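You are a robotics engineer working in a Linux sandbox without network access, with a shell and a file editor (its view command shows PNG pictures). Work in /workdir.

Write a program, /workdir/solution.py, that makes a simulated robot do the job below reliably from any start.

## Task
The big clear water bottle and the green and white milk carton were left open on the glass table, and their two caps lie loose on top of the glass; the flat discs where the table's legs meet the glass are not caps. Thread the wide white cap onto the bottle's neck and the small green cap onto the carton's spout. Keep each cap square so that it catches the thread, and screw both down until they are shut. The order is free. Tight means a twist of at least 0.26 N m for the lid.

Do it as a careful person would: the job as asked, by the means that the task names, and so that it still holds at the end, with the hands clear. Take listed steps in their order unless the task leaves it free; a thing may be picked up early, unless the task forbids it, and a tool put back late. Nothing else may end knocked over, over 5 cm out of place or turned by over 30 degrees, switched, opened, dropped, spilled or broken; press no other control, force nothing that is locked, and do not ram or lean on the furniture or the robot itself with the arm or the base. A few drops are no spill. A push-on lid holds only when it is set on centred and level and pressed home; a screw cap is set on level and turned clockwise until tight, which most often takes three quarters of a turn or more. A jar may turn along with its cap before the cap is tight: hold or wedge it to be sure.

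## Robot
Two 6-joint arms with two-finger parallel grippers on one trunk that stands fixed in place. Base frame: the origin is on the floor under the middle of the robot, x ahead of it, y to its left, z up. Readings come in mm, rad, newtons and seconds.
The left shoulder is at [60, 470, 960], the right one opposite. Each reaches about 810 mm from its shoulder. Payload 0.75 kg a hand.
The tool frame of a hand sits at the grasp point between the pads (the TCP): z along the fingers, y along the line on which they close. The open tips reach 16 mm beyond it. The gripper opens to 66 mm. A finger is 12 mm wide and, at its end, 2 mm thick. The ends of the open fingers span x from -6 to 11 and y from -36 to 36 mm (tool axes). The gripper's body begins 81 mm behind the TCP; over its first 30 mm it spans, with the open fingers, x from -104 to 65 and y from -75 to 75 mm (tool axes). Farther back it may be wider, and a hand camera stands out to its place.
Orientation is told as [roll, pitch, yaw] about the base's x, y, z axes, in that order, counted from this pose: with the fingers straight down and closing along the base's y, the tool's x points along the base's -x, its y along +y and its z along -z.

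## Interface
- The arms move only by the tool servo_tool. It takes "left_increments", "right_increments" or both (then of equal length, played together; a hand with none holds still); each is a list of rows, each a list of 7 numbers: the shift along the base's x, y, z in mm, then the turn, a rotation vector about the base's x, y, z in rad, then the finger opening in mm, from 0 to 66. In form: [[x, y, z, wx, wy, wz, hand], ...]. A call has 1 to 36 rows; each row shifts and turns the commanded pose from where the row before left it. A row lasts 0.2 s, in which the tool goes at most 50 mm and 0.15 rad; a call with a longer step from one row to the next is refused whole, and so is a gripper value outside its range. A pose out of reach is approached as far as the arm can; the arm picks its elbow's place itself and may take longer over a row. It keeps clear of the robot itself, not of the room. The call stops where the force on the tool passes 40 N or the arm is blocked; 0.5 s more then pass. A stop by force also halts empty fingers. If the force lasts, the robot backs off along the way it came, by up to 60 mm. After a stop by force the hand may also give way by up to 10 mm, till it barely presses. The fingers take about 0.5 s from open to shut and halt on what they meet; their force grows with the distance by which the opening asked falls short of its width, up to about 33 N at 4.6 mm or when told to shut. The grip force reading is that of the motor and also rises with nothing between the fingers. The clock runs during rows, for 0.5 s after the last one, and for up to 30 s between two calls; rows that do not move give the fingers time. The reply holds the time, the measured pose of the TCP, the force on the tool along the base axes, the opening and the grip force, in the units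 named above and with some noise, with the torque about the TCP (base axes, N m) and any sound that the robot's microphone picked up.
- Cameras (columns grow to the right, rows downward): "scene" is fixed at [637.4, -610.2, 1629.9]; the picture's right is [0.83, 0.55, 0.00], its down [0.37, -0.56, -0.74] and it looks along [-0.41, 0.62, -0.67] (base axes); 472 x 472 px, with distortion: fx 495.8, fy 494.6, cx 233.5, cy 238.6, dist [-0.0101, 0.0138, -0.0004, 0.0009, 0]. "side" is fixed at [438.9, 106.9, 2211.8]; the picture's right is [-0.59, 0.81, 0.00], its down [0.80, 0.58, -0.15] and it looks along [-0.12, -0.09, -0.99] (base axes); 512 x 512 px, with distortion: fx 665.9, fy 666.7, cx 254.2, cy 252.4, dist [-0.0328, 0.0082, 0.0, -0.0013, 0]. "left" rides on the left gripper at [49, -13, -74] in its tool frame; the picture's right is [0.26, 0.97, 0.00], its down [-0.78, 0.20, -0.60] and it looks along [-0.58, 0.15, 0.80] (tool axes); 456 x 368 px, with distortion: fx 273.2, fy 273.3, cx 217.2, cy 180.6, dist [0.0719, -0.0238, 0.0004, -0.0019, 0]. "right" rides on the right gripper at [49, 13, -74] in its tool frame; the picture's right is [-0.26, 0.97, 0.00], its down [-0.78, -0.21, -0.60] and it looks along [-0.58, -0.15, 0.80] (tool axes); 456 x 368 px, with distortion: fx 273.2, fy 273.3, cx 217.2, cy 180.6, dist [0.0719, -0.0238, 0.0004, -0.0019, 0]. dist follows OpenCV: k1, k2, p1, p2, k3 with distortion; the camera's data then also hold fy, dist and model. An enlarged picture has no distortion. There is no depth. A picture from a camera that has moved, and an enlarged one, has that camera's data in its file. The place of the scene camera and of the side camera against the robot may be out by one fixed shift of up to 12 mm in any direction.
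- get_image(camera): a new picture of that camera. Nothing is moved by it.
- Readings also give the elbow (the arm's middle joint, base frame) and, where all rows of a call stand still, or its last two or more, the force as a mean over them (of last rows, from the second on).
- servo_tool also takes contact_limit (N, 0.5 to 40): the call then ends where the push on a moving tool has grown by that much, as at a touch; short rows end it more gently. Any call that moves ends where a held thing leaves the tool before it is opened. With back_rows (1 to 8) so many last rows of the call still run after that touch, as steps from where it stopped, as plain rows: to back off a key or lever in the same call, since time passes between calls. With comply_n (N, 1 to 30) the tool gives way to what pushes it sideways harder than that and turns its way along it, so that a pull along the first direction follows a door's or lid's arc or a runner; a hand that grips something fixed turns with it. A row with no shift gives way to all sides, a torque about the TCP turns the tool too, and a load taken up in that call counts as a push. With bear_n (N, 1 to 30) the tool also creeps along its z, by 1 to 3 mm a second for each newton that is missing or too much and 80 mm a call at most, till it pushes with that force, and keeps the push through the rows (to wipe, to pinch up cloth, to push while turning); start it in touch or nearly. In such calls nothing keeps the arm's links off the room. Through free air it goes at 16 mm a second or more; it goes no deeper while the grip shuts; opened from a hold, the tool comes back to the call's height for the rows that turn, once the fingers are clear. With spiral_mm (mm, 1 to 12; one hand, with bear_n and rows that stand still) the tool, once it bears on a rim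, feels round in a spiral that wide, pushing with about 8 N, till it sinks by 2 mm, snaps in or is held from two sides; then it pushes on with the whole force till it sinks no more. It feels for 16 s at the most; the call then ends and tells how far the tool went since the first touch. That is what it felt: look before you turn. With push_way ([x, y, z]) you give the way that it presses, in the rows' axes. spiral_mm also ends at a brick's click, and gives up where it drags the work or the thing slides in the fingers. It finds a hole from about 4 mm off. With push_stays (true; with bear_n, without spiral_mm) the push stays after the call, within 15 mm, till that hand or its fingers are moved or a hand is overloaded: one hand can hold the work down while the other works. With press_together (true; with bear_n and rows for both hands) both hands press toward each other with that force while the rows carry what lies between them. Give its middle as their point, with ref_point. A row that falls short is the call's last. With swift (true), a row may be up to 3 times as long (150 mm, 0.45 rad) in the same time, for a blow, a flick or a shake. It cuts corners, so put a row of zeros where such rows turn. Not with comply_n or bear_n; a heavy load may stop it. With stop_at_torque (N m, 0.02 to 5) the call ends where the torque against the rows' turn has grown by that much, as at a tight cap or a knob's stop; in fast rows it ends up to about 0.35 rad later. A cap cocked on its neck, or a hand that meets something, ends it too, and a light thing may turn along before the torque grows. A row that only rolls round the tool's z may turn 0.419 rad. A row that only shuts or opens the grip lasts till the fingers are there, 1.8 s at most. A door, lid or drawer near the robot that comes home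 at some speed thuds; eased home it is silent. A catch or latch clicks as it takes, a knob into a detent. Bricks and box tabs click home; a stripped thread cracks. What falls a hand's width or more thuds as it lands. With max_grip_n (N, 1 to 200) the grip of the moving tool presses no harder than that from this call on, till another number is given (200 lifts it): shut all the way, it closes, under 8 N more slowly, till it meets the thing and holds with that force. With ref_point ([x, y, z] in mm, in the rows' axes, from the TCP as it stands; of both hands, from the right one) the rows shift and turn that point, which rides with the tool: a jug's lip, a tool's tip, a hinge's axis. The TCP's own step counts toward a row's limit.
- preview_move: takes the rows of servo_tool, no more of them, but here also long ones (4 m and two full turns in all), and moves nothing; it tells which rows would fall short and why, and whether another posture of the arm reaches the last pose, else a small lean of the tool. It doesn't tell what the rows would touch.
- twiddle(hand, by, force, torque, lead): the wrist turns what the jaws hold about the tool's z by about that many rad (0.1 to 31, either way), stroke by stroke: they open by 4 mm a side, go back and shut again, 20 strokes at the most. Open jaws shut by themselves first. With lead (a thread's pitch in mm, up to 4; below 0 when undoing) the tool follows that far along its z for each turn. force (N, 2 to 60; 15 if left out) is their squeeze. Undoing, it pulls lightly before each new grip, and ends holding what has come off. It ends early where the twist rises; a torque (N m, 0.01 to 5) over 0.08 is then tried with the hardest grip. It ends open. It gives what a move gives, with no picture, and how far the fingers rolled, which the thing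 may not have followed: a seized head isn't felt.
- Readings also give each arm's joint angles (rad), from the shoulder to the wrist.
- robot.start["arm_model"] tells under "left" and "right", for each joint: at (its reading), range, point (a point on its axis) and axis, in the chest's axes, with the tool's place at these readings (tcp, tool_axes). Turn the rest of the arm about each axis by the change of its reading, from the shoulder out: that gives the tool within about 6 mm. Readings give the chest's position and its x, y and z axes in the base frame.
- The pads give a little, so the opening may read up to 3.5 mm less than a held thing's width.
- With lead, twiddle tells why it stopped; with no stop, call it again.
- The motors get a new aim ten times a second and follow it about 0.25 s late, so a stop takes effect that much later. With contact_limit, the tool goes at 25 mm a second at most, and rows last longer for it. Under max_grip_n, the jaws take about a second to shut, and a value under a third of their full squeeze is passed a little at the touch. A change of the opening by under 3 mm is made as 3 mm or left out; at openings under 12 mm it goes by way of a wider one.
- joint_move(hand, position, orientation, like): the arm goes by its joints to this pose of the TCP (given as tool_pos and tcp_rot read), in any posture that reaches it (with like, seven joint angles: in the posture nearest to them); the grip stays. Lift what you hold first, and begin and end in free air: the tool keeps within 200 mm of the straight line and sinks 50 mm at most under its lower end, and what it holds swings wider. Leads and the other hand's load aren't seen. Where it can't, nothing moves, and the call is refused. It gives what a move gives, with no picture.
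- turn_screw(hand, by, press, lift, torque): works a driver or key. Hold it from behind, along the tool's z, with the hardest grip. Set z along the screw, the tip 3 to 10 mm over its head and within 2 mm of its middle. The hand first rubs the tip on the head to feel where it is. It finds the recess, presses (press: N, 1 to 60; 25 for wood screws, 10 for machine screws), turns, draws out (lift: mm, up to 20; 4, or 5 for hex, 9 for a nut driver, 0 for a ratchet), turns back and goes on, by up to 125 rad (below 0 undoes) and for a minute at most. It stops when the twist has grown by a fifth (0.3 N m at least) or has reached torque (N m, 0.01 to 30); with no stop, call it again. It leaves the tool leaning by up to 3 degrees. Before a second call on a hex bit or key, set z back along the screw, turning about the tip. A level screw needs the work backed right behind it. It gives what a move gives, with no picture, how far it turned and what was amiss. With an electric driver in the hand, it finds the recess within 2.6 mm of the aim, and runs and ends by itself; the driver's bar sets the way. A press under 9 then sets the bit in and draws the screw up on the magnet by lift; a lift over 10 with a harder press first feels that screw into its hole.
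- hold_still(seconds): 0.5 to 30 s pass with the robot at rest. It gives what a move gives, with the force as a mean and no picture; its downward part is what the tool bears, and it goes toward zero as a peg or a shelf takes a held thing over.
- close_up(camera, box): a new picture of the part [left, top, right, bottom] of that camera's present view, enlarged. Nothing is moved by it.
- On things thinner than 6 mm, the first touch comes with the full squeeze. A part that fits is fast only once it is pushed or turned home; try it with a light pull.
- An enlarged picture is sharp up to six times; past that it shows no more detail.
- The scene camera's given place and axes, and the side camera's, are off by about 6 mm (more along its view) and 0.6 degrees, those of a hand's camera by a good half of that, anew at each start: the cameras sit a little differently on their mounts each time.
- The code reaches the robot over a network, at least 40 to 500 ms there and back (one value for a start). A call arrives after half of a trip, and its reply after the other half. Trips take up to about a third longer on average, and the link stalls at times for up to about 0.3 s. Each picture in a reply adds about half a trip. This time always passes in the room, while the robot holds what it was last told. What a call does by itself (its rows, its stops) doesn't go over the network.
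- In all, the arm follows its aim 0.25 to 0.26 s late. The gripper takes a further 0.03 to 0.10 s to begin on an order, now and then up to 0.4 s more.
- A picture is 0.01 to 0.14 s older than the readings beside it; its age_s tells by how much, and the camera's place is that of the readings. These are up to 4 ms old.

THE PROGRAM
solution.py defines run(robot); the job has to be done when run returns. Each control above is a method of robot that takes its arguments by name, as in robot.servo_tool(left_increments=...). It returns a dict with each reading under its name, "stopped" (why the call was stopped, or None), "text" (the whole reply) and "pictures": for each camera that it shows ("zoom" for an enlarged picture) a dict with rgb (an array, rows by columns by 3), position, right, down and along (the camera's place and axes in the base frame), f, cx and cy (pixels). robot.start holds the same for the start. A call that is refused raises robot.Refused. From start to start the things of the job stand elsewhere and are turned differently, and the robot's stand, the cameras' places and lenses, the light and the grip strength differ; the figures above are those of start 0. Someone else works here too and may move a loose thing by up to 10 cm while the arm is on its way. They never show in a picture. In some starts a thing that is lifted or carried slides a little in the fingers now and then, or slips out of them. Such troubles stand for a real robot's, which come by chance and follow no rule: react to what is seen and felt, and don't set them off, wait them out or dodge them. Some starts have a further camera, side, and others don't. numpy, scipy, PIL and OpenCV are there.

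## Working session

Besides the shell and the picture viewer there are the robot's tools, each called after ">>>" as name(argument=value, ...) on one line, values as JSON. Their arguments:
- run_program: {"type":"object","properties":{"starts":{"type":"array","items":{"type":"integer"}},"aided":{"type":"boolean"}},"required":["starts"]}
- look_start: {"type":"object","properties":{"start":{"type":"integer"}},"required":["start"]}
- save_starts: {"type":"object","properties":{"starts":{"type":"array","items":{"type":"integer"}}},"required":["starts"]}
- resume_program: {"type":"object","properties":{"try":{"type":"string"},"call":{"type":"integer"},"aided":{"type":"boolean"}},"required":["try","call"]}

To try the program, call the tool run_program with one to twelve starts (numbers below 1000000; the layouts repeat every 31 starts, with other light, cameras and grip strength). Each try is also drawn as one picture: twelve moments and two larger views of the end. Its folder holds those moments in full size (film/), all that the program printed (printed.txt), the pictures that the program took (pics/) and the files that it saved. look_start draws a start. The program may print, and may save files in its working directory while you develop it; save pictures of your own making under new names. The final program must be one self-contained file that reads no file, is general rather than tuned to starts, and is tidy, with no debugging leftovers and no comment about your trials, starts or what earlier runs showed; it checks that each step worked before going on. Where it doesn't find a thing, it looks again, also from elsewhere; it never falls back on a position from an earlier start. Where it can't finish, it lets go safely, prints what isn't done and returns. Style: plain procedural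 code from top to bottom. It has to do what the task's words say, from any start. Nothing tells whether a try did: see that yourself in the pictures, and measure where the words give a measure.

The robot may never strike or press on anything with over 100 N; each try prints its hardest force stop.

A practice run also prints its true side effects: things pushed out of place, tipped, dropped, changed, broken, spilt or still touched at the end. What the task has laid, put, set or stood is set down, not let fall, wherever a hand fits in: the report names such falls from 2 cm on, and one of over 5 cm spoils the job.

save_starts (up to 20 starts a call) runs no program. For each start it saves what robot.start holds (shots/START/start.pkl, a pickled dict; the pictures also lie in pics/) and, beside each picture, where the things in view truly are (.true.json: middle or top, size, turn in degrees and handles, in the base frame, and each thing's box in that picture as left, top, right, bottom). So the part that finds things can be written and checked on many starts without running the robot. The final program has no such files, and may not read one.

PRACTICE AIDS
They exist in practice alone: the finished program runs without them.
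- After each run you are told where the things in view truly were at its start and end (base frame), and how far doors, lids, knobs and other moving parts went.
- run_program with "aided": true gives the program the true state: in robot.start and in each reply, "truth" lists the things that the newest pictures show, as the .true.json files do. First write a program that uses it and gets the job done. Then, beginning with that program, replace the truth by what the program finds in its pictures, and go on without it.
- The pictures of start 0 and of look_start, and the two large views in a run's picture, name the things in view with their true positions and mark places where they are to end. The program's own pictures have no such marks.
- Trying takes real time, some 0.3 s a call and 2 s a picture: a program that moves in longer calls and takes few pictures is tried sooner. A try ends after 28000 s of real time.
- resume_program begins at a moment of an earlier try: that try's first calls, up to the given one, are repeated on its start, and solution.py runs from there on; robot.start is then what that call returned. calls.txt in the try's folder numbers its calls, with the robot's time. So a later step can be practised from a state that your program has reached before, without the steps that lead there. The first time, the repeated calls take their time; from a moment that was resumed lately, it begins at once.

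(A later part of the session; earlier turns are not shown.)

```bash
cd /workdir && wc -l src/*.py && cat src/0_head.py src/1_geometry.py src/2_vision.py
```

```text
   76 src/0_head.py
  118 src/1_geometry.py
  195 src/2_vision.py
   76 src/3_calibration.py
  130 src/4_motion.py
  103 src/5_looking.py
   78 src/6_plan.py
  123 src/7_caps.py
  111 src/8_screw.py
   36 src/9_run.py
 1046 total
"""Screw the green cap onto the milk carton and the white cap onto the water bottle.

Lengths are in mm and angles in rad, in the base frame. A round thing's place is the middle of its top.
The hand cameras find the things, and also show how the arms truly lie against their readings.
"""
import cv2
import numpy as np
from scipy.spatial.transform import Rotation

DEG = np.pi / 180
UP = np.array([0.0, 0.0, 1.0])
FINGERS_DOWN = np.diag([-1.0, 1.0, -1.0])
TABLE = 750.0
TABLE_CORNER, CELL, CELLS = np.array([180.0, -400.0]), 2.0, (252, 420)

# The arm: waist, shoulder, elbow, forearm, wrist and roll; at zero it points straight up.
JOINT_AXES = np.eye(3)[[2, 1, 1, 2, 1, 2]]
LOWEST = np.array([-2.0, -1.2, 0.55, -2.9, 0.35, -2.9])
HIGHEST = np.array([2.0, 1.35, 2.6, 2.9, 2.12, 2.9])
PLAY = np.array([2.8, 23.0, 7.0, 2.0, 2.0, 4.0]) / 1000
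SAG = np.array([0.0, 24.0, 7.0, 0.0, 0.0, 0.0]) / 1000
FRICTION = np.array([0.7, 3.45, 2.2, 0.13, 0.42, 0.08])
REST_TORQUE = np.array([0.0, 0.8, 0.2, 0.0, 0.0, 0.0])
FINEST = np.array([0.3, 0.6, 0.6, 1.0, 1.0, 2.0]) / 1000
FINEST_PRESSING = np.array([0.3, 6.0, 3.0, 1.0, 1.0, 2.0]) / 1000
PRESSING_WAY = np.array([0.0, 0.9, 0.0, 0.0, 0.0, 0.0])
ERROR_SPREAD = np.r_[np.array([1.2, 0.4, 0.4, 2.5, 2.0, 2.5]) * DEG, [0.3 * DEG] * 3, [3.5] * 3]
WIDE_OPEN = 66.0
FINGERTIPS = 16.0

# Balls (x, y, z, radius in the tool frame) that cover the gripper's body and one shut finger.
HAND_BALLS = np.array([(0, y, -103, 26) for y in (-52, -18, 18, 52)] + [(48, y, -88, 24) for y in (-16, 16)]
                      + [(-88, 0, -115, 30), (-50, 0, -115, 28), (0, 0, -135, 42), (0, 0, -170, 38), (0, 0, -200, 38)])
FINGER_BALLS = np.array([(0, 1, 10, 6), (2, 6, -12, 11), (3, 12, -35, 17), (3, 16, -60, 22)])
FINGER_CORNERS = np.array([(x, y, 17) for x in (-7, 7) for y in (0, 3)] + [(x, y, -52) for x in (-18, 25) for y in (0, 35)])
DECK_FRONT, DECK_TOP = 205.0, 833.0
ABOVE_CAPS = 1010.0
PARKED = np.array([240.0, 0.0, 200.0])

# Poses of the left hand (x, y, z, lean and roll in degrees) that overlook the table; the right one mirrors them.
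LOOKOUTS = [(260, 90, 1300, 40, -140), (290, 150, 1340, 50, -150), (410, 330, 1310, 55, 150), (400, 100, 1230, 35, 140)]

# Views of a neck, in degrees: the hand's least lean, its azimuth from the arm's, and its roll.
STUDIES = [(0, 0, 130), (35, 25, 60), (0, 0, -130), (35, -25, -30), (0, 0, 0)]

# An outline is that of a stack of circles (radius, height), across which a colour measure falls (1) or rises (-1).
WHITE_CAP = {"outlines": [([(22.7, -28.1), (22.7, -1.1), (21.4, 0.0)], "white", 1)], "height": TABLE + 28.2}
GREEN_CAP = {"outlines": [([(13.55, -11.8), (12.85, -1.7), (11.7, 0.0)], "green", 1)], "height": TABLE + 11.3}
COLLAR = {"outlines": [([(22.75, -2.0), (22.75, -0.4)], "white", 1), ([(19.8, 0.0)], "white", -1)], "height": TABLE + 260.6}
SPOUT = {"outlines": [([(16.15, -10.1)], "white", 1), ([(16.15, -10.1)], "green", -1), ([(9.4, 0.0)], "white", -1)],
         "height": TABLE + 232.7}

# body: cylinders (radius, top) that cover the vessel. rim: the mouth's height over the neck's mark.
# sink: how far the cap drops over the mouth before it is turned. pinch: where along the tool's z the cap is held.
# tip_gap: how far the fingertips stay above the cap's foot; rise: how much higher they take it on the neck.
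CARTON = {"name": "the green cap on the carton", "cap": GREEN_CAP, "neck": SPOUT, "cap_height": 11.8, "cap_width": 27.0,
          "body": [(49, 978), (16, 992)], "rim": 0.0, "sink": 5.5, "opening": 45.0, "pinch": 11.0, "tip_gap": 1.5, "rise": 2.5}
BOTTLE = {"name": "the white cap on the bottle", "cap": WHITE_CAP, "neck": COLLAR, "cap_height": 28.5, "cap_width": 46.0,
          "body": [(75, 955), (58, 975), (42, 995), (24, 1046)], "rim": 28.0, "sink": 23.0, "opening": WIDE_OPEN,
          "pinch": 3.0, "tip_gap": 4.0, "rise": 0.0}

# Offsets at which a cap is tried on the mouth.
FEELERS = [(0, 0)] + [(1.5 * np.cos(way), 1.5 * np.sin(way)) for way in np.array([0, 180, 60, 240, 120, 300]) * DEG]
THREAD, FREE_RUN, CAUGHT = 270 * DEG, 225 * DEG, 70 * DEG
LIGHT_PRESS, HARD_PRESSES = 5.0, (20.0, 23.0, 25.0, 25.0)
TIGHT_READING = 0.41
EASY_ELBOW = 0.78
TABLE_FRONT = 270.0
IN_SIGHT = np.array([8.0, 0.0, 95.0])
BACK_OFF = 45.0
HEIGHT_SPREAD = 2.0
EDGE_STEP = 0.06


class Trouble(Exception):
    """A step did not work; the text tells which."""


# ---------------------------------------------------------------- geometry and kinematics

def rotation(vector):
    return cv2.Rodrigues(np.asarray(vector, float))[0]


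def turn_between(start, end):
    """The rotation vector that turns one pose into the other."""
    return Rotation.from_matrix(end[:3, :3] @ start[:3, :3].T).as_rotvec()


def pose(position, matrix):
    result = np.eye(4)
    result[:3, :3], result[:3, 3] = matrix, position
    return result


def carried(frame, points):
    """Points given in a frame, in the axes that the frame itself is given in."""
    return np.asarray(points, float) @ frame[:3, :3].T + frame[:3, 3]


def shifted(frame, shift):
    return pose(frame[:3, 3] + shift, frame[:3, :3])


def tool_pose(position, azimuth, lean, roll=0.0):
    """The tool with its fingers leaning from straight down toward the azimuth."""
    return pose(position, rotation(UP * azimuth) @ rotation([0, -lean, 0]) @ FINGERS_DOWN @ rotation(UP * roll))


def bearing(arm, place):
    """The azimuth from the arm's shoulder to a place."""
    return np.arctan2(place[1] - arm["shoulder"][1], place[0] - arm["shoulder"][0])


def forward(arm, angles):
    """The tool's pose and the axes and places of the joints at these joint angles."""
    place, turn, axes, places = arm["shoulder"], np.eye(3), [], []
    for axis, angle, length in zip(JOINT_AXES, angles, arm["links"]):
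        axes.append(turn @ axis)
        places.append(place)
        turn = turn @ rotation(axis * angle)
        place = place + length * turn[:, 2]
    return pose(place, turn), np.array(axes), np.array(places)


def inverse(arm, tool):
    """The joint angles that give this pose; out of reach, the elbow comes out straight."""
    _, upper, fore, _, hand, _ = arm["links"]
    wrist = tool[:3, 3] - hand * tool[:3, 2] - arm["shoulder"]
    elbow = np.arccos(np.clip((wrist @ wrist - upper ** 2 - fore ** 2) / (2 * upper * fore), -1, 1))
    waist = np.arctan2(wrist[1], wrist[0])
    shoulder = np.arctan2(np.hypot(*wrist[:2]), wrist[2]) - np.arctan2(fore * np.sin(elbow), upper + fore * np.cos(elbow))
    rest = (rotation(UP * waist) @ rotation([0, shoulder + elbow, 0])).T @ tool[:3, :3]
    return np.array([waist, shoulder, elbow, np.arctan2(rest[1, 2], rest[0, 2]),
                     np.arccos(np.clip(rest[2, 2], -1, 1)), np.arctan2(rest[2, 1], -rest[2, 0])])


def make_arm(start, name):
    model = start["arm_model"][name]
    points = np.array([model["point"][1], model["point"][3], model["point"][5], model["tcp"]])
    upper, fore, hand = np.linalg.norm(np.diff(points, axis=0), axis=1)
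    arm = {
        "name": name,
        "side": 1 if name == "left" else -1,
        "shoulder": points[0] + start["chest position"],
        "links": [0, upper, fore, 0, hand, 0],
        "error": np.zeros(len(ERROR_SPREAD)),
        "opening": WIDE_OPEN,
        "press": 0.0,
        "held": None,
        "views": [],
        "marks": [],
    }
    take_readings(arm, start)
    arm["mount"] = np.linalg.inv(forward(arm, arm["angles"])[0]) @ camera_pose(start["pictures"][name])
    arm["lens"] = make_view(start["pictures"][name], arm)
    return arm


def take_readings(arm, reply):
    """Note the joint angles, the grip, and from the motors' torques how far each joint trails its command."""
    name = arm["name"]
    turn = Rotation.from_euler("xyz", reply[name + "_tcp_rot"]).as_matrix()
    arm["angles"] = inverse(arm, pose(reply[name + "_tool_pos"], turn @ FINGERS_DOWN))
    arm["width"], arm["force"], arm["moment"] = (np.array(reply[name + key]) for key in ("_width", "_force", "_moment"))
    _, axes, places = forward(arm, arm["angles"])
    friction = arm["force"] - UP * arm["press"]
    torques = np.r_[np.cross(axes[:3], places[4] - places[:3]) @ friction / 1000, axes[3:] @ arm["moment"]]
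    arm["lag"] = PLAY * (REST_TORQUE - torques) / FRICTION + pressing_lag(arm, arm["angles"], arm["press"])


def pressing_lag(arm, angles, press):
    """How far the joints' commands must lead for the tool to press straight down with this force."""
    tool, axes, places = forward(arm, angles)
    return PLAY / FRICTION * -np.cross(axes, tool[:3, 3] - places)[:, 2] * press / 1000


def camera_pose(picture):
    axes = np.array([picture["right"], picture["down"], picture["along"]]).T
    return pose(picture["position"], Rotation.from_matrix(axes).as_matrix())


def true_tool(arm, angles=None):
    """Where the tool truly is at these joint readings, or at the present ones."""
    return forward(arm, (arm["angles"] if angles is None else angles) + arm["error"][:6])[0]


def true_camera(arm, angles):
    return true_tool(arm, angles) @ pose(arm["error"][9:], rotation(arm["error"][6:9])) @ arm["mount"]


def readings_at(arm, tool):
    """What the joints read when the tool truly has this pose."""
    return inverse(arm, tool) - arm["error"][:6]
# ---------------------------------------------------------------- pictures

def project(view, points):
    """Pixels of points in the base frame; points behind the camera go far outside the picture."""
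    local = (np.asarray(points, float) - view["pose"][:3, 3]) @ view["pose"][:3, :3]
    depth = np.maximum(local[..., 2], 1e-3)
    x, y = local[..., 0] / depth, local[..., 1] / depth
    k1, k2, p1, p2, _ = view["dist"]
    square = np.minimum(x * x + y * y, 1.5)
    radial = 1 + k1 * square + k2 * square ** 2
    x, y = x * (radial + 2 * p1 * y + 2 * p2 * x) + p2 * square, y * (radial + 2 * p2 * x + 2 * p1 * y) + p1 * square
    return np.clip(np.stack([view["cx"] + view["f"] * x, view["cy"] + view["fy"] * y], -1), -1e4, 1e4)


def rays(view, pixels):
    """Unit rays through pixels, in the camera's axes."""
    lens = np.array([[view["f"], 0, view["cx"]], [0, view["fy"], view["cy"]], [0, 0, 1]])
    flat = cv2.undistortPoints(np.asarray(pixels, float).reshape(-1, 1, 2), lens, view["dist"]).reshape(-1, 2)
    result = np.c_[flat, np.ones(len(flat))]
    return result / np.linalg.norm(result, axis=1)[:, None]


def sample(image, pixels, outside=np.nan):
    pixels = np.asarray(pixels, np.float32)
    return cv2.remap(image, pixels[..., 0], pixels[..., 1], cv2.INTER_LINEAR,
                     borderMode=cv2.BORDER_CONSTANT, borderValue=outside)


def make_view(picture, arm):
    """A hand camera's picture with its best known pose, its colour measures and the part that the fingers leave free."""
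    view = {key: picture[key] for key in ("rgb", "f", "cx", "cy")}
    view["fy"] = picture.get("fy", picture["f"])
    view["dist"] = np.array(picture.get("dist", np.zeros(5)), float)
    view["angles"] = inverse(arm, camera_pose(picture) @ np.linalg.inv(arm["mount"]))
    view["pose"] = true_camera(arm, view["angles"])
    rgb = cv2.GaussianBlur(picture["rgb"].astype(np.float32), (0, 0), 0.7)
    view["white"] = np.log(rgb.min(2) + 12)
    view["green"] = np.log(rgb[..., 1] + 12) - np.log((rgb[..., 0] + rgb[..., 2]) / 2 + 12)
    view["free"] = np.ones(rgb.shape[:2], np.float32)
    for side in (1, -1):
        finger = (FINGER_CORNERS + [0, arm["width"] / 2, 0]) * [1, side, 1]
        corners = project(view, carried(true_tool(arm, view["angles"]), finger))
        cv2.fillConvexPoly(view["free"], cv2.convexHull(corners.astype(np.int32)), 0.0)
    return view


def straight_edges(view):
    """For each straight edge, the normal of the plane through it and the camera, and its length in pixels."""
    grey = np.log(view["rgb"].astype(np.float32).mean(2) + 8)
    grey = np.clip(128 + 250 * (grey - cv2.GaussianBlur(grey, (0, 0), 12)), 0, 255).astype(np.uint8)
    found = cv2.createLineSegmentDetector(cv2.LSD_REFINE_STD, 0.8, 0.6, 1.5).detect(grey)[0]
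    if found is None:
        return np.zeros((0, 3)), np.zeros(0)
    ends = found.reshape(-1, 2, 2)
    length = np.linalg.norm(ends[:, 0] - ends[:, 1], axis=1)
    free = cv2.erode(view["free"], np.ones((25, 25)))
    normals = np.cross(rays(view, ends[:, 0]), rays(view, ends[:, 1]))
    keep = (length > 16) & (sample(free, ends.mean(1)[None], 0.0)[0] > 0.5)
    return normals[keep] / np.linalg.norm(normals[keep], axis=1)[:, None], length[keep]


def outline(view, centre, axis, circles, count=90):
    """Points along the outline of a stack of circles, and the outward directions there in the picture."""
    across = np.cross(axis, [0.0, 1.0, 0.0])
    across /= np.linalg.norm(across)
    turn = np.linspace(0, 2 * np.pi, 120, endpoint=False)[:, None]
    ring = np.cos(turn) * across + np.sin(turn) * np.cross(axis, across)
    points = np.vstack([centre + radius * ring + height * axis for radius, height in circles])
    pixels = project(view, points)
    order = cv2.convexHull(pixels.astype(np.float32), returnPoints=False).ravel()
    order = np.r_[order, order[0]]
    steps = np.diff(pixels[order], axis=0)
    along = np.r_[0, np.cumsum(np.linalg.norm(steps, axis=1))]
    places = (np.arange(count) + 0.5) / count * along[-1]
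    spots = np.stack([np.interp(places, along, points[order, k]) for k in range(3)], 1)
    tangent = steps[np.clip(np.searchsorted(along, places) - 1, 0, len(steps) - 1)]
    return spots, tangent[:, ::-1] * [1, -1] / (np.linalg.norm(tangent, axis=1)[:, None] + 1e-9)


def radius_of(shape):
    return max(radius for circles, _, _ in shape["outlines"] for radius, _ in circles)


def pixel_scale(view, point):
    """Pixels for each mm at this point."""
    return view["f"] / max((point - view["pose"][:3, 3]) @ view["pose"][:3, 2], 20.0)


def edge_directions(view, measure, blur):
    """The picture of the ways in which a colour measure falls off, of length near one at clear edges."""
    image = cv2.GaussianBlur(view[measure], (0, 0), blur)
    fall = -np.dstack([cv2.Sobel(image, cv2.CV_32F, *way) for way in ((1, 0), (0, 1))]) * np.float32(blur / 3)
    return fall / np.sqrt((fall ** 2).sum(2) + EDGE_STEP ** 2)[..., None] * view["free"][..., None]


def outline_scores(view, shape, middle, offsets, axis, directions):
    """How well the picture's edges follow the shape's outlines at each of these small offsets from the middle."""
    shifts = project(view, middle + offsets) - project(view, middle)
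    total = 0.0
    for circles, measure, sign in shape["outlines"]:
        points, normals = outline(view, middle, axis, circles, 36)
        fall = sample(directions[measure], project(view, points) + shifts[:, None], 0.0)
        agreement = sign * (fall[..., 0] * normals[:, 0] + fall[..., 1] * normals[:, 1])
        total = total + (agreement ** 2 * np.maximum(agreement, 0.3 * agreement)).mean(1)
    return total / len(shape["outlines"])


def square_grid(steps, first, second):
    return (steps[:, None, None] * first + steps[None, :, None] * second).reshape(-1, 3)


def search_near(view, shape, guess, span, axis=UP):
    """The place within `span` mm of the guess where the shape best matches the picture, and its score."""
    blur = max(0.6 * pixel_scale(view, guess), 0.8)
    directions = {measure: edge_directions(view, measure, blur) for _, measure, _ in shape["outlines"]}
    ray = (guess - view["pose"][:3, 3]) / np.linalg.norm(guess - view["pose"][:3, 3])
    offsets = square_grid(np.arange(-span, span + 0.1, 0.7), *view["pose"][:3, :2].T)
    middles = guess + np.linspace(-span, span, 9)[:, None] * ray
    scores = np.array([outline_scores(view, shape, middle, offsets, axis, directions) for middle in middles])
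    depth, across = np.unravel_index(scores.argmax(), scores.shape)
    return middles[depth] + offsets[across], scores.max()


def table_scores(view, shape, height):
    """How well the shape matches the picture at this height over each cell of the table."""
    directions = {measure: edge_directions(view, measure, 0.8) for _, measure, _ in shape["outlines"]}
    offsets = square_grid(CELL * np.arange(-10, 11), *np.eye(3)[:2])
    scores = np.zeros(CELLS, np.float32)
    for row in range(10, CELLS[0], 21):
        for column in range(10, CELLS[1], 21):
            middle = np.r_[TABLE_CORNER + CELL * np.array([row, column]), height]
            if np.all(np.abs(project(view, middle) - [view["cx"], view["cy"]]) < 1.15 * np.array([view["cx"], view["cy"]])):
                block = outline_scores(view, shape, middle, offsets, UP, directions)
                scores[row - 10:row + 11, column - 10:column + 11] = block.reshape(21, 21)
    return scores


def search_table(views, shape, height):
    """The likeliest places of the shape at this height, with their scores, the best first."""
    near = cv2.getStructuringElement(cv2.MORPH_ELLIPSE, (9, 9))
    total = sum(cv2.GaussianBlur(cv2.dilate(np.maximum(table_scores(view, shape, height), 0) ** 2, near), (0, 0), 1.5) for view in views)
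    found = []
    for _ in range(3):
        cell = np.unravel_index(total.argmax(), total.shape)
        found.append((np.r_[TABLE_CORNER + CELL * np.array(cell), height], float(total[cell])))
        cv2.circle(total, (int(cell[1]), int(cell[0])), 15, 0.0, -1)
    return found


def edge_profiles(view, shape, centre, axis, steps, blur):
    """The shape's outline points, and how steeply its colour measure falls off at steps (mm) across each."""
    scale = pixel_scale(view, centre)
    gap = max(blur * scale, 0.7)
    all_points, all_normals, falls = [], [], []
    for circles, measure, sign in shape["outlines"]:
        points, normals = outline(view, centre, axis, circles)
        image = cv2.GaussianBlur(view[measure], (0, 0), 0.6 * gap)
        image[view["free"] < 0.5] = np.nan
        pixels = project(view, points)[:, None] + (steps * scale)[None, :, None] * normals[:, None]
        falls.append(sign * (sample(image, pixels - gap * normals[:, None]) - sample(image, pixels + gap * normals[:, None])))
        all_points.append(points)
        all_normals.append(normals)
    return np.vstack(all_points), np.vstack(all_normals), np.vstack(falls), scale


def fit_shape(view, shape, centre, axis=UP, lean_spread=0.0):
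    """Fit a round thing's outlines to the picture's edges, from a guess that is good to a few mm.

    Gives its centre, the centre's covariance, its axis, and which share of its outline matched.
    """
    guess, lean, first_axis = np.array(centre, float), np.zeros(3), axis
    centre = guess.copy()
    prior = np.diag([1 / 10 ** 2] * 3 + [1 / max(lean_spread, 1e-5) ** 2] * 3)
    for width in (2.0, 1.4, 1.0, 0.7, 0.7):
        steps = np.linspace(-1.5 * width, 1.5 * width, 61)
        points, normals, falls, scale = edge_profiles(view, shape, centre, axis, steps, max(0.12 * width, 0.2))
        seen = ~np.isnan(falls[:, 30])
        falls = np.nan_to_num(falls)
        peaks = np.zeros_like(falls)
        peaks[:, 1:-1] = (falls[:, 1:-1] > falls[:, :-2]) & (falls[:, 1:-1] >= falls[:, 2:])
        peaks *= np.tanh(np.maximum(falls - 0.02, 0) / 0.15) * falls / (falls.max(1, keepdims=True) + 1e-6)
        moves = [np.broadcast_to(way, points.shape) for way in np.eye(3)] + [np.cross(way, points - centre) for way in np.eye(3)]
        slope = np.stack([((project(view, points + 0.01 * move) - project(view, points)) * normals).sum(1) for move in moves], 1)
        slope /= 0.01 * scale
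        change, noise = np.zeros(6), max(0.25 * width, 0.7 / scale)
        for spread in noise * np.array([3, 2, 1.5, 1, 1, 1]):
            weight = peaks * np.exp(-0.5 * ((steps - (slope @ change)[:, None]) / spread) ** 2)
            best = weight.argmax(1)
            weight = weight.max(1)
            information = slope.T @ (slope * weight[:, None]) / (3 * noise) ** 2 + prior
            change = np.linalg.solve(information, slope.T @ (weight * steps[best]) / (3 * noise) ** 2 - prior @ np.r_[centre - guess, lean])
        centre, lean = centre + change[:3], lean + change[3:]
        axis = rotation(lean) @ first_axis
    return {"centre": centre, "axis": axis, "spread": np.linalg.inv(information)[:3, :3],
            "match": (weight > 0.2).sum() / max(seen.sum(), 1), "seen": seen.mean()}
```

```bash
cd /workdir && cat src/3_calibration.py src/4_motion.py src/5_looking.py
```

```text
# ---------------------------------------------------------------- calibration of arm and hand camera

def error_effects(arm, angles):
    """For each of the arm's errors, the turn that it gives the camera and the shift that it gives at the base's origin."""
    tool, axes, places = forward(arm, angles + arm["error"][:6])
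    turns = np.vstack([axes, tool[:3, :3].T, np.zeros((3, 3))])
    shifts = np.vstack([np.cross(places, axes), np.cross(tool[:3, 3], tool[:3, :3].T), tool[:3, :3].T])
    return turns, shifts


def edge_terms(arm, view, tolerance):
    """For each edge and each axis of the room that it may run along: its miss, the miss's slope by turns, its weight."""
    normals, lengths = view["edges"]
    normals = normals @ true_camera(arm, view["angles"])[:3, :3].T
    edge, way = np.nonzero(np.abs(normals) < tolerance)
    return normals[edge, way], np.cross(normals[edge], np.eye(3)[way]), lengths[edge] / 100


def level_arm(arm):
    """Find the joints' offsets roughly, from the room's straight edges being level or plumb."""
    arm["error"][:] = 0
    terms = [edge_terms(arm, view, 10 * DEG) for view in arm["views"]]
    miss, length = (np.concatenate([term[k] for term in terms]) for k in (0, 2))
    slope = np.vstack([term[1] @ forward(arm, view["angles"])[1].T for term, view in zip(terms, arm["views"])])
    squares = (slope[:, :, None] * slope[:, None, :]).reshape(-1, 36)
    spread = ERROR_SPREAD[:6]
    offsets = np.random.default_rng(0).normal(size=(300, 6)) * spread
    for noise in np.repeat([1.5, 1.0, 0.7, 0.5, 0.35], 5) * DEG:
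        weight = length * np.exp(-0.5 * ((miss + offsets @ slope.T) / noise) ** 2)
        information = (weight @ squares).reshape(-1, 6, 6) + np.diag((noise / spread) ** 2)
        offsets = np.linalg.solve(information, -((weight * miss) @ slope)[..., None])[..., 0]
    arm["error"][:6] = offsets[np.argmax(weight.sum(1) - 0.1 * ((offsets / spread) ** 2).sum(1))]


def calibrate(arm):
    """Fit the joints' offsets, the camera's seat and the places of the marks to all that this hand's camera has seen."""
    count, marks = len(ERROR_SPREAD), arm["marks"]
    for noise in np.array([0.6, 0.45, 0.35, 0.3, 0.3, 0.3]) * DEG:
        information = np.zeros((count + 3 * len(marks),) * 2)
        pull = np.zeros(len(information))
        information[:count, :count] = np.diag(ERROR_SPREAD ** -2)
        pull[:count] = -arm["error"] / ERROR_SPREAD ** 2
        for view in arm["views"]:
            miss, slope, length = edge_terms(arm, view, 4 * noise)
            weighted = slope.T * length * np.exp(-0.5 * (miss / noise) ** 2) / (0.3 * DEG) ** 2
            turns = error_effects(arm, view["angles"])[0]
            share = turns @ np.linalg.inv(np.eye(3) + weighted @ slope * (0.2 * DEG) ** 2)
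            information[:count, :count] += share @ weighted @ slope @ turns.T
            pull[:count] -= share @ weighted @ miss
        for number, mark in enumerate(marks):
            first = count + 3 * number
            information[first:first + 3, first:first + 3] += np.diag([1e-6, 1e-6, 1 / HEIGHT_SPREAD ** 2])
            pull[first + 2] += (mark["shape"]["height"] - mark["place"][2]) / HEIGHT_SPREAD ** 2
            for angles, local, spread in mark["sightings"]:
                camera = true_camera(arm, angles)
                seen = carried(camera, local)
                turns, shifts = error_effects(arm, angles)
                slope = np.zeros((3, len(pull)))
                slope[:, :count], slope[:, first:first + 3] = (np.cross(turns, seen) + shifts).T, -np.eye(3)
                wobble = 0.3 ** 2 + (0.003 * np.linalg.norm(local)) ** 2
                weight = np.linalg.inv(camera[:3, :3] @ spread @ camera[:3, :3].T + wobble * np.eye(3))
                miss = seen - mark["place"]
                weight = weight / (1 + miss @ weight @ miss / 8)
                information += slope.T @ weight @ slope
                pull -= slope.T @ weight @ miss
        step = np.linalg.solve(information, pull)
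        arm["error"] += step[:count]
        for mark, shift in zip(marks, step[count:].reshape(-1, 3)):
            mark["place"] = mark["place"] + shift


def add_sighting(mark, view, fit):
    turn = view["pose"][:3, :3]
    mark["sightings"].append((view["angles"], (fit["centre"] - view["pose"][:3, 3]) @ turn, turn.T @ fit["spread"] @ turn))


# ---------------------------------------------------------------- motion

def clearance(arm, angles, obstacles, opening):
    """The least gap between the arm and the table, the robot's deck and upright cylinders (x, y, radius, top)."""
    tool, _, places = forward(arm, angles + arm["error"][:6])
    fingers = [(FINGER_BALLS + [0, opening / 2, 0, 0]) * [1, side, 1, 1] for side in (1, -1)]
    balls = np.vstack(fingers + [HAND_BALLS])
    points = np.vstack([carried(tool, balls[:, :3]), np.linspace(places[4], places[2], 8)])
    radii = np.r_[balls[:, 3], [34] * 8]
    gaps = [np.hypot(np.maximum(points[:, 0] - DECK_FRONT, 0), np.maximum(points[:, 2] - DECK_TOP, 0)) - radii,
            (points[:, 2] - TABLE - radii)[2 * len(FINGER_BALLS):]]
    for x, y, radius, top in obstacles:
        aside = np.hypot(points[:, 0] - x, points[:, 1] - y) - radius
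        gaps.append(np.hypot(np.maximum(aside, 0), np.maximum(points[:, 2] - top, 0)) - radii)
    return np.concatenate(gaps).min()


def room_at(arm, tool, obstacles, opening=WIDE_OPEN):
    """The arm's clearance with the tool at this pose, or minus infinity where it does not reach it."""
    angles = readings_at(arm, tool)
    if np.any(angles < LOWEST) or np.any(angles > HIGHEST):
        return -np.inf
    return clearance(arm, angles, obstacles, opening)


def send(robot, arm, rows, press=0.0, **options):
    """Play rows of six steps with the arm's present opening, in as many calls as they take; tell why they stopped."""
    rows = [[*map(float, row), float(arm["opening"])] for row in rows]
    for first in range(0, len(rows), 36):
        reply = robot.servo_tool(**{arm["name"] + "_increments": rows[first:first + 36]}, **options)
        arm["press"] = 0.0 if reply["stopped"] else press
        take_readings(arm, reply)
        if reply["stopped"]:
            return reply["stopped"]
    return None


def rows_through(arm, path, press=0.0, rest=2):
    """Rows that take the joints through these readings, with the play taken up wherever a joint turns back."""
    aim, command, rows = arm["angles"], arm["angles"] + arm["lag"] - SAG, []
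    way = PRESSING_WAY if press else np.clip(arm["lag"] / PLAY, -1, 1)
    for angles in path:
        moves = np.abs(angles - aim) > (FINEST_PRESSING if press else FINEST)
        way, aim = np.where(moves, 0.9 * np.sign(angles - aim), way), np.where(moves, angles, aim)
        before, command = forward(arm, command)[0], aim + PLAY * way + pressing_lag(arm, aim, press) - SAG
        after = forward(arm, command)[0]
        shift, turn = after[:3, 3] - before[:3, 3], turn_between(before, after)
        parts = int(max(np.linalg.norm(shift) / (15 if press else 49), np.linalg.norm(turn) / 0.147)) + 1
        rows += [np.r_[shift, turn] / parts] * parts
    return rows + [np.zeros(6)] * rest


def follow(robot, arm, path, press=0.0, rest=2):
    """Take the joints through these readings. Their friction alone can trip the force stop, so it may do so twice."""
    for _ in range(3):
        stopped = send(robot, arm, rows_through(arm, path, press, rest), press)
        if not stopped:
            return
        if arm["held"] and arm["width"] < radius_of(arm["held"]["shape"]):
            raise Trouble("the cap slipped out of the fingers")
        path = path[np.argmin(np.linalg.norm(np.array(path) - arm["angles"], axis=1)):]
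    raise Trouble(f"the {arm['name']} arm was stopped: {stopped}")


def joint_line(arm, start, end):
    """Readings from the start to the end in even steps that fit in a row."""
    tools = [forward(arm, angles)[0] for angles in np.linspace(start, end, 7)]
    rows = max(max(np.linalg.norm(b[:3, 3] - a[:3, 3]) / 40, np.linalg.norm(turn_between(a, b)) / 0.135) for a, b in zip(tools, tools[1:]))
    return list(np.linspace(start, end, int(6 * rows) + 2)[1:])


def straight_line(arm, start, end, step):
    """Readings that take the tool straight from one true pose to another."""
    shift, turn = end[:3, 3] - start[:3, 3], turn_between(start, end)
    count = int(max(np.linalg.norm(shift) / step, np.linalg.norm(turn) / 0.1)) + 1
    return [readings_at(arm, pose(start[:3, 3] + part * shift, rotation(part * turn) @ start[:3, :3]))
            for part in np.linspace(0, 1, count + 1)[1:]]


def move(robot, arm, goal, step=25):
    follow(robot, arm, straight_line(arm, true_tool(arm), goal, step))


def at_height(tool, height):
    """The pose raised to this height, if it is lower."""
    return shifted(tool, UP * max(height - tool[2, 3], 0))


def travel(robot, arm, goal, obstacles):
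    """Go up from the table, over the things with the shoulder lifted as far as they ask, and down to the goal."""
    here = true_tool(arm)
    way_out = straight_line(arm, here, at_height(here, ABOVE_CAPS), 25) if here[2, 3] < ABOVE_CAPS else [arm["angles"]]
    entry = at_height(goal, ABOVE_CAPS)
    start, end = way_out[-1], readings_at(arm, entry)
    margin = min(35, clearance(arm, start, obstacles, arm["opening"]), clearance(arm, end, obstacles, arm["opening"])) - 3
    for lift in np.arange(0, 0.7, 0.1):
        raised = np.array([0, -lift, 0, 0, 0, 0])
        across = joint_line(arm, start + raised, end + raised)
        if min(clearance(arm, angles, obstacles, arm["opening"]) for angles in across) > margin:
            break
    path = way_out + joint_line(arm, start, start + raised) + across + joint_line(arm, end + raised, end)
    follow(robot, arm, path)
    if goal[2, 3] < ABOVE_CAPS:
        settle(robot, arm, entry, 2.0, 15.0)
        move(robot, arm, goal)


def settle(robot, arm, goal, aside=0.5, upright=1.5):
    """Nudge the tool till it is within these distances of the goal, by the joints with the least play that can do it."""
    tolerance = np.array([aside, aside, upright, DEG, DEG, 2 * DEG])
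    for _ in range(10):
        tool, axes, places = forward(arm, arm["angles"] + arm["error"][:6])
        miss = np.r_[goal[:3, 3] - tool[:3, 3], turn_between(tool, goal)] / tolerance
        if max(np.hypot(*miss[:2]), abs(miss[2]), np.hypot(*miss[3:5]), abs(miss[5])) < 1:
            return True
        effects = np.c_[np.cross(axes, tool[:3, 3] - places), axes].T / tolerance[:, None]
        for joints in ([0, 3, 4, 5], [0, 2, 3, 4, 5], [0, 1, 2, 3, 4, 5]):
            step = np.zeros(6)
            step[joints] = np.linalg.lstsq(effects[:, joints], miss, rcond=None)[0]
            if np.abs(effects @ step - miss).max() < 0.7:
                break
        follow(robot, arm, [arm["angles"] + 0.85 * step], rest=1)
    return False


def set_opening(robot, arm, opening):
    arm["opening"] = opening
    send(robot, arm, [np.zeros(6)] * 3)


# ---------------------------------------------------------------- looking

def look(robot, arm):
    """A new picture of the hand's camera, whose straight edges are kept for the calibration."""
    view = make_view(robot.get_image(camera=arm["name"])["pictures"][arm["name"]], arm)
    arm["views"].append({"angles": view["angles"], "edges": straight_edges(view)})
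    return view


def look_closely(robot, arm, place, radius):
    """An enlarged picture of what lies within the radius of a place, or None where that is out of view."""
    whole = dict(arm["lens"], pose=true_camera(arm, arm["angles"]))
    size = np.array(whole["rgb"].shape[1::-1], float)
    middle = project(whole, place)
    if np.any(middle < 0) or np.any(middle > size):
        return None
    half = size / 2 * np.clip(radius * pixel_scale(whole, place) / (size[1] / 2), 1 / 6, 0.95)
    middle = np.clip(middle, half, size - half)
    reply = robot.close_up(camera=arm["name"], box=[int(edge) for edge in np.r_[middle - half, middle + half]])
    return make_view(reply["pictures"]["zoom"], arm)


def lookout(arm, number):
    x, y, z, lean, roll = LOOKOUTS[number]
    place = (x, y * arm["side"], z)
    return tool_pose(place, bearing(arm, place), lean * DEG, roll * DEG * arm["side"])


def park(robot, arm, obstacles):
    goal = tool_pose(arm["shoulder"] + PARKED, 0, 0)
    if np.linalg.norm(goal[:3, 3] - true_tool(arm)[:3, 3]) > 40:
        travel(robot, arm, goal, obstacles)


def survey(robot, arm, obstacles, count=3):
    """Pictures of the table from above, with the arm levelled by them."""
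    views = []
    for number in range(count):
        travel(robot, arm, lookout(arm, number), obstacles)
        views.append(look(robot, arm))
    if not arm["marks"]:
        level_arm(arm)
    calibrate(arm)
    for view in views:
        view["pose"] = true_camera(arm, view["angles"])
    return views


def measure(robot, arm, shape, guess, span):
    """Fit the shape in an enlarged picture, within `span` mm of the guess; None where it is not there."""
    view = look_closely(robot, arm, guess - 5 * UP, 1.25 * radius_of(shape) + span + 5)
    if view is None:
        return None
    if arm["held"]:
        circles = [(radius + 2, height) for radius, height in arm["held"]["shape"]["outlines"][0][0]]
        tool = true_tool(arm, view["angles"])
        points = outline(view, carried(tool, arm["held"]["centre"]), tool[:3, :3] @ arm["held"]["axis"], circles)[0]
        cv2.fillConvexPoly(view["free"], project(view, points).astype(np.int32), 0.0)
    fit = fit_shape(view, shape, search_near(view, shape, guess, span)[0])
    fit["view"] = view
    return fit if fit["match"] > 0.45 and fit["seen"] > 0.3 and abs(fit["centre"][2] - guess[2]) < span / 2 + 3 else None


def sight(robot, arm, mark, span):
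    """Measure a mark once more and improve the calibration by it; gives the fit, or None where it is not there."""
    fit = measure(robot, arm, mark["shape"], mark["place"], span)
    if fit is None:
        return None
    add_sighting(mark, fit["view"], fit)
    if not any(mark is known for known in arm["marks"]):
        arm["marks"].append(mark)
    calibrate(arm)
    fit["centre"] = carried(true_camera(arm, fit["view"]["angles"]), mark["sightings"][-1][1])
    fit["view"]["pose"] = true_camera(arm, fit["view"]["angles"])
    return fit


def new_mark(shape, place):
    return {"shape": shape, "place": np.array(place, float), "sightings": []}


def sighting_pose(place, azimuth, lean, roll=0.0):
    """The tool's pose that has this place well in the camera's view, clear of the fingers and of a held cap."""
    tool = tool_pose(place, azimuth, lean, roll)
    return shifted(tool, -tool[:3, :3] @ IN_SIGHT)


def study_neck(robot, arm, shape, guess, obstacles):
    """Look at a neck from several sides, which also shows how the camera sits on the hand."""
    mark = new_mark(shape, guess)
    for least_lean, swing, roll in STUDIES:
        azimuth = bearing(arm, mark["place"]) + swing * DEG
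        poses = [sighting_pose(mark["place"], azimuth, lean * DEG, roll * DEG * arm["side"]) for lean in range(least_lean, 70, 5)]
        poses = [tool for tool in poses if room_at(arm, tool, obstacles) > 25]
        if poses:
            travel(robot, arm, poses[0], obstacles)
            look(robot, arm)
            sight(robot, arm, mark, 25 if not mark["sightings"] else 12)
    if len(mark["sightings"]) < 3:
        raise Trouble("the neck was not seen well enough")
    return mark
```

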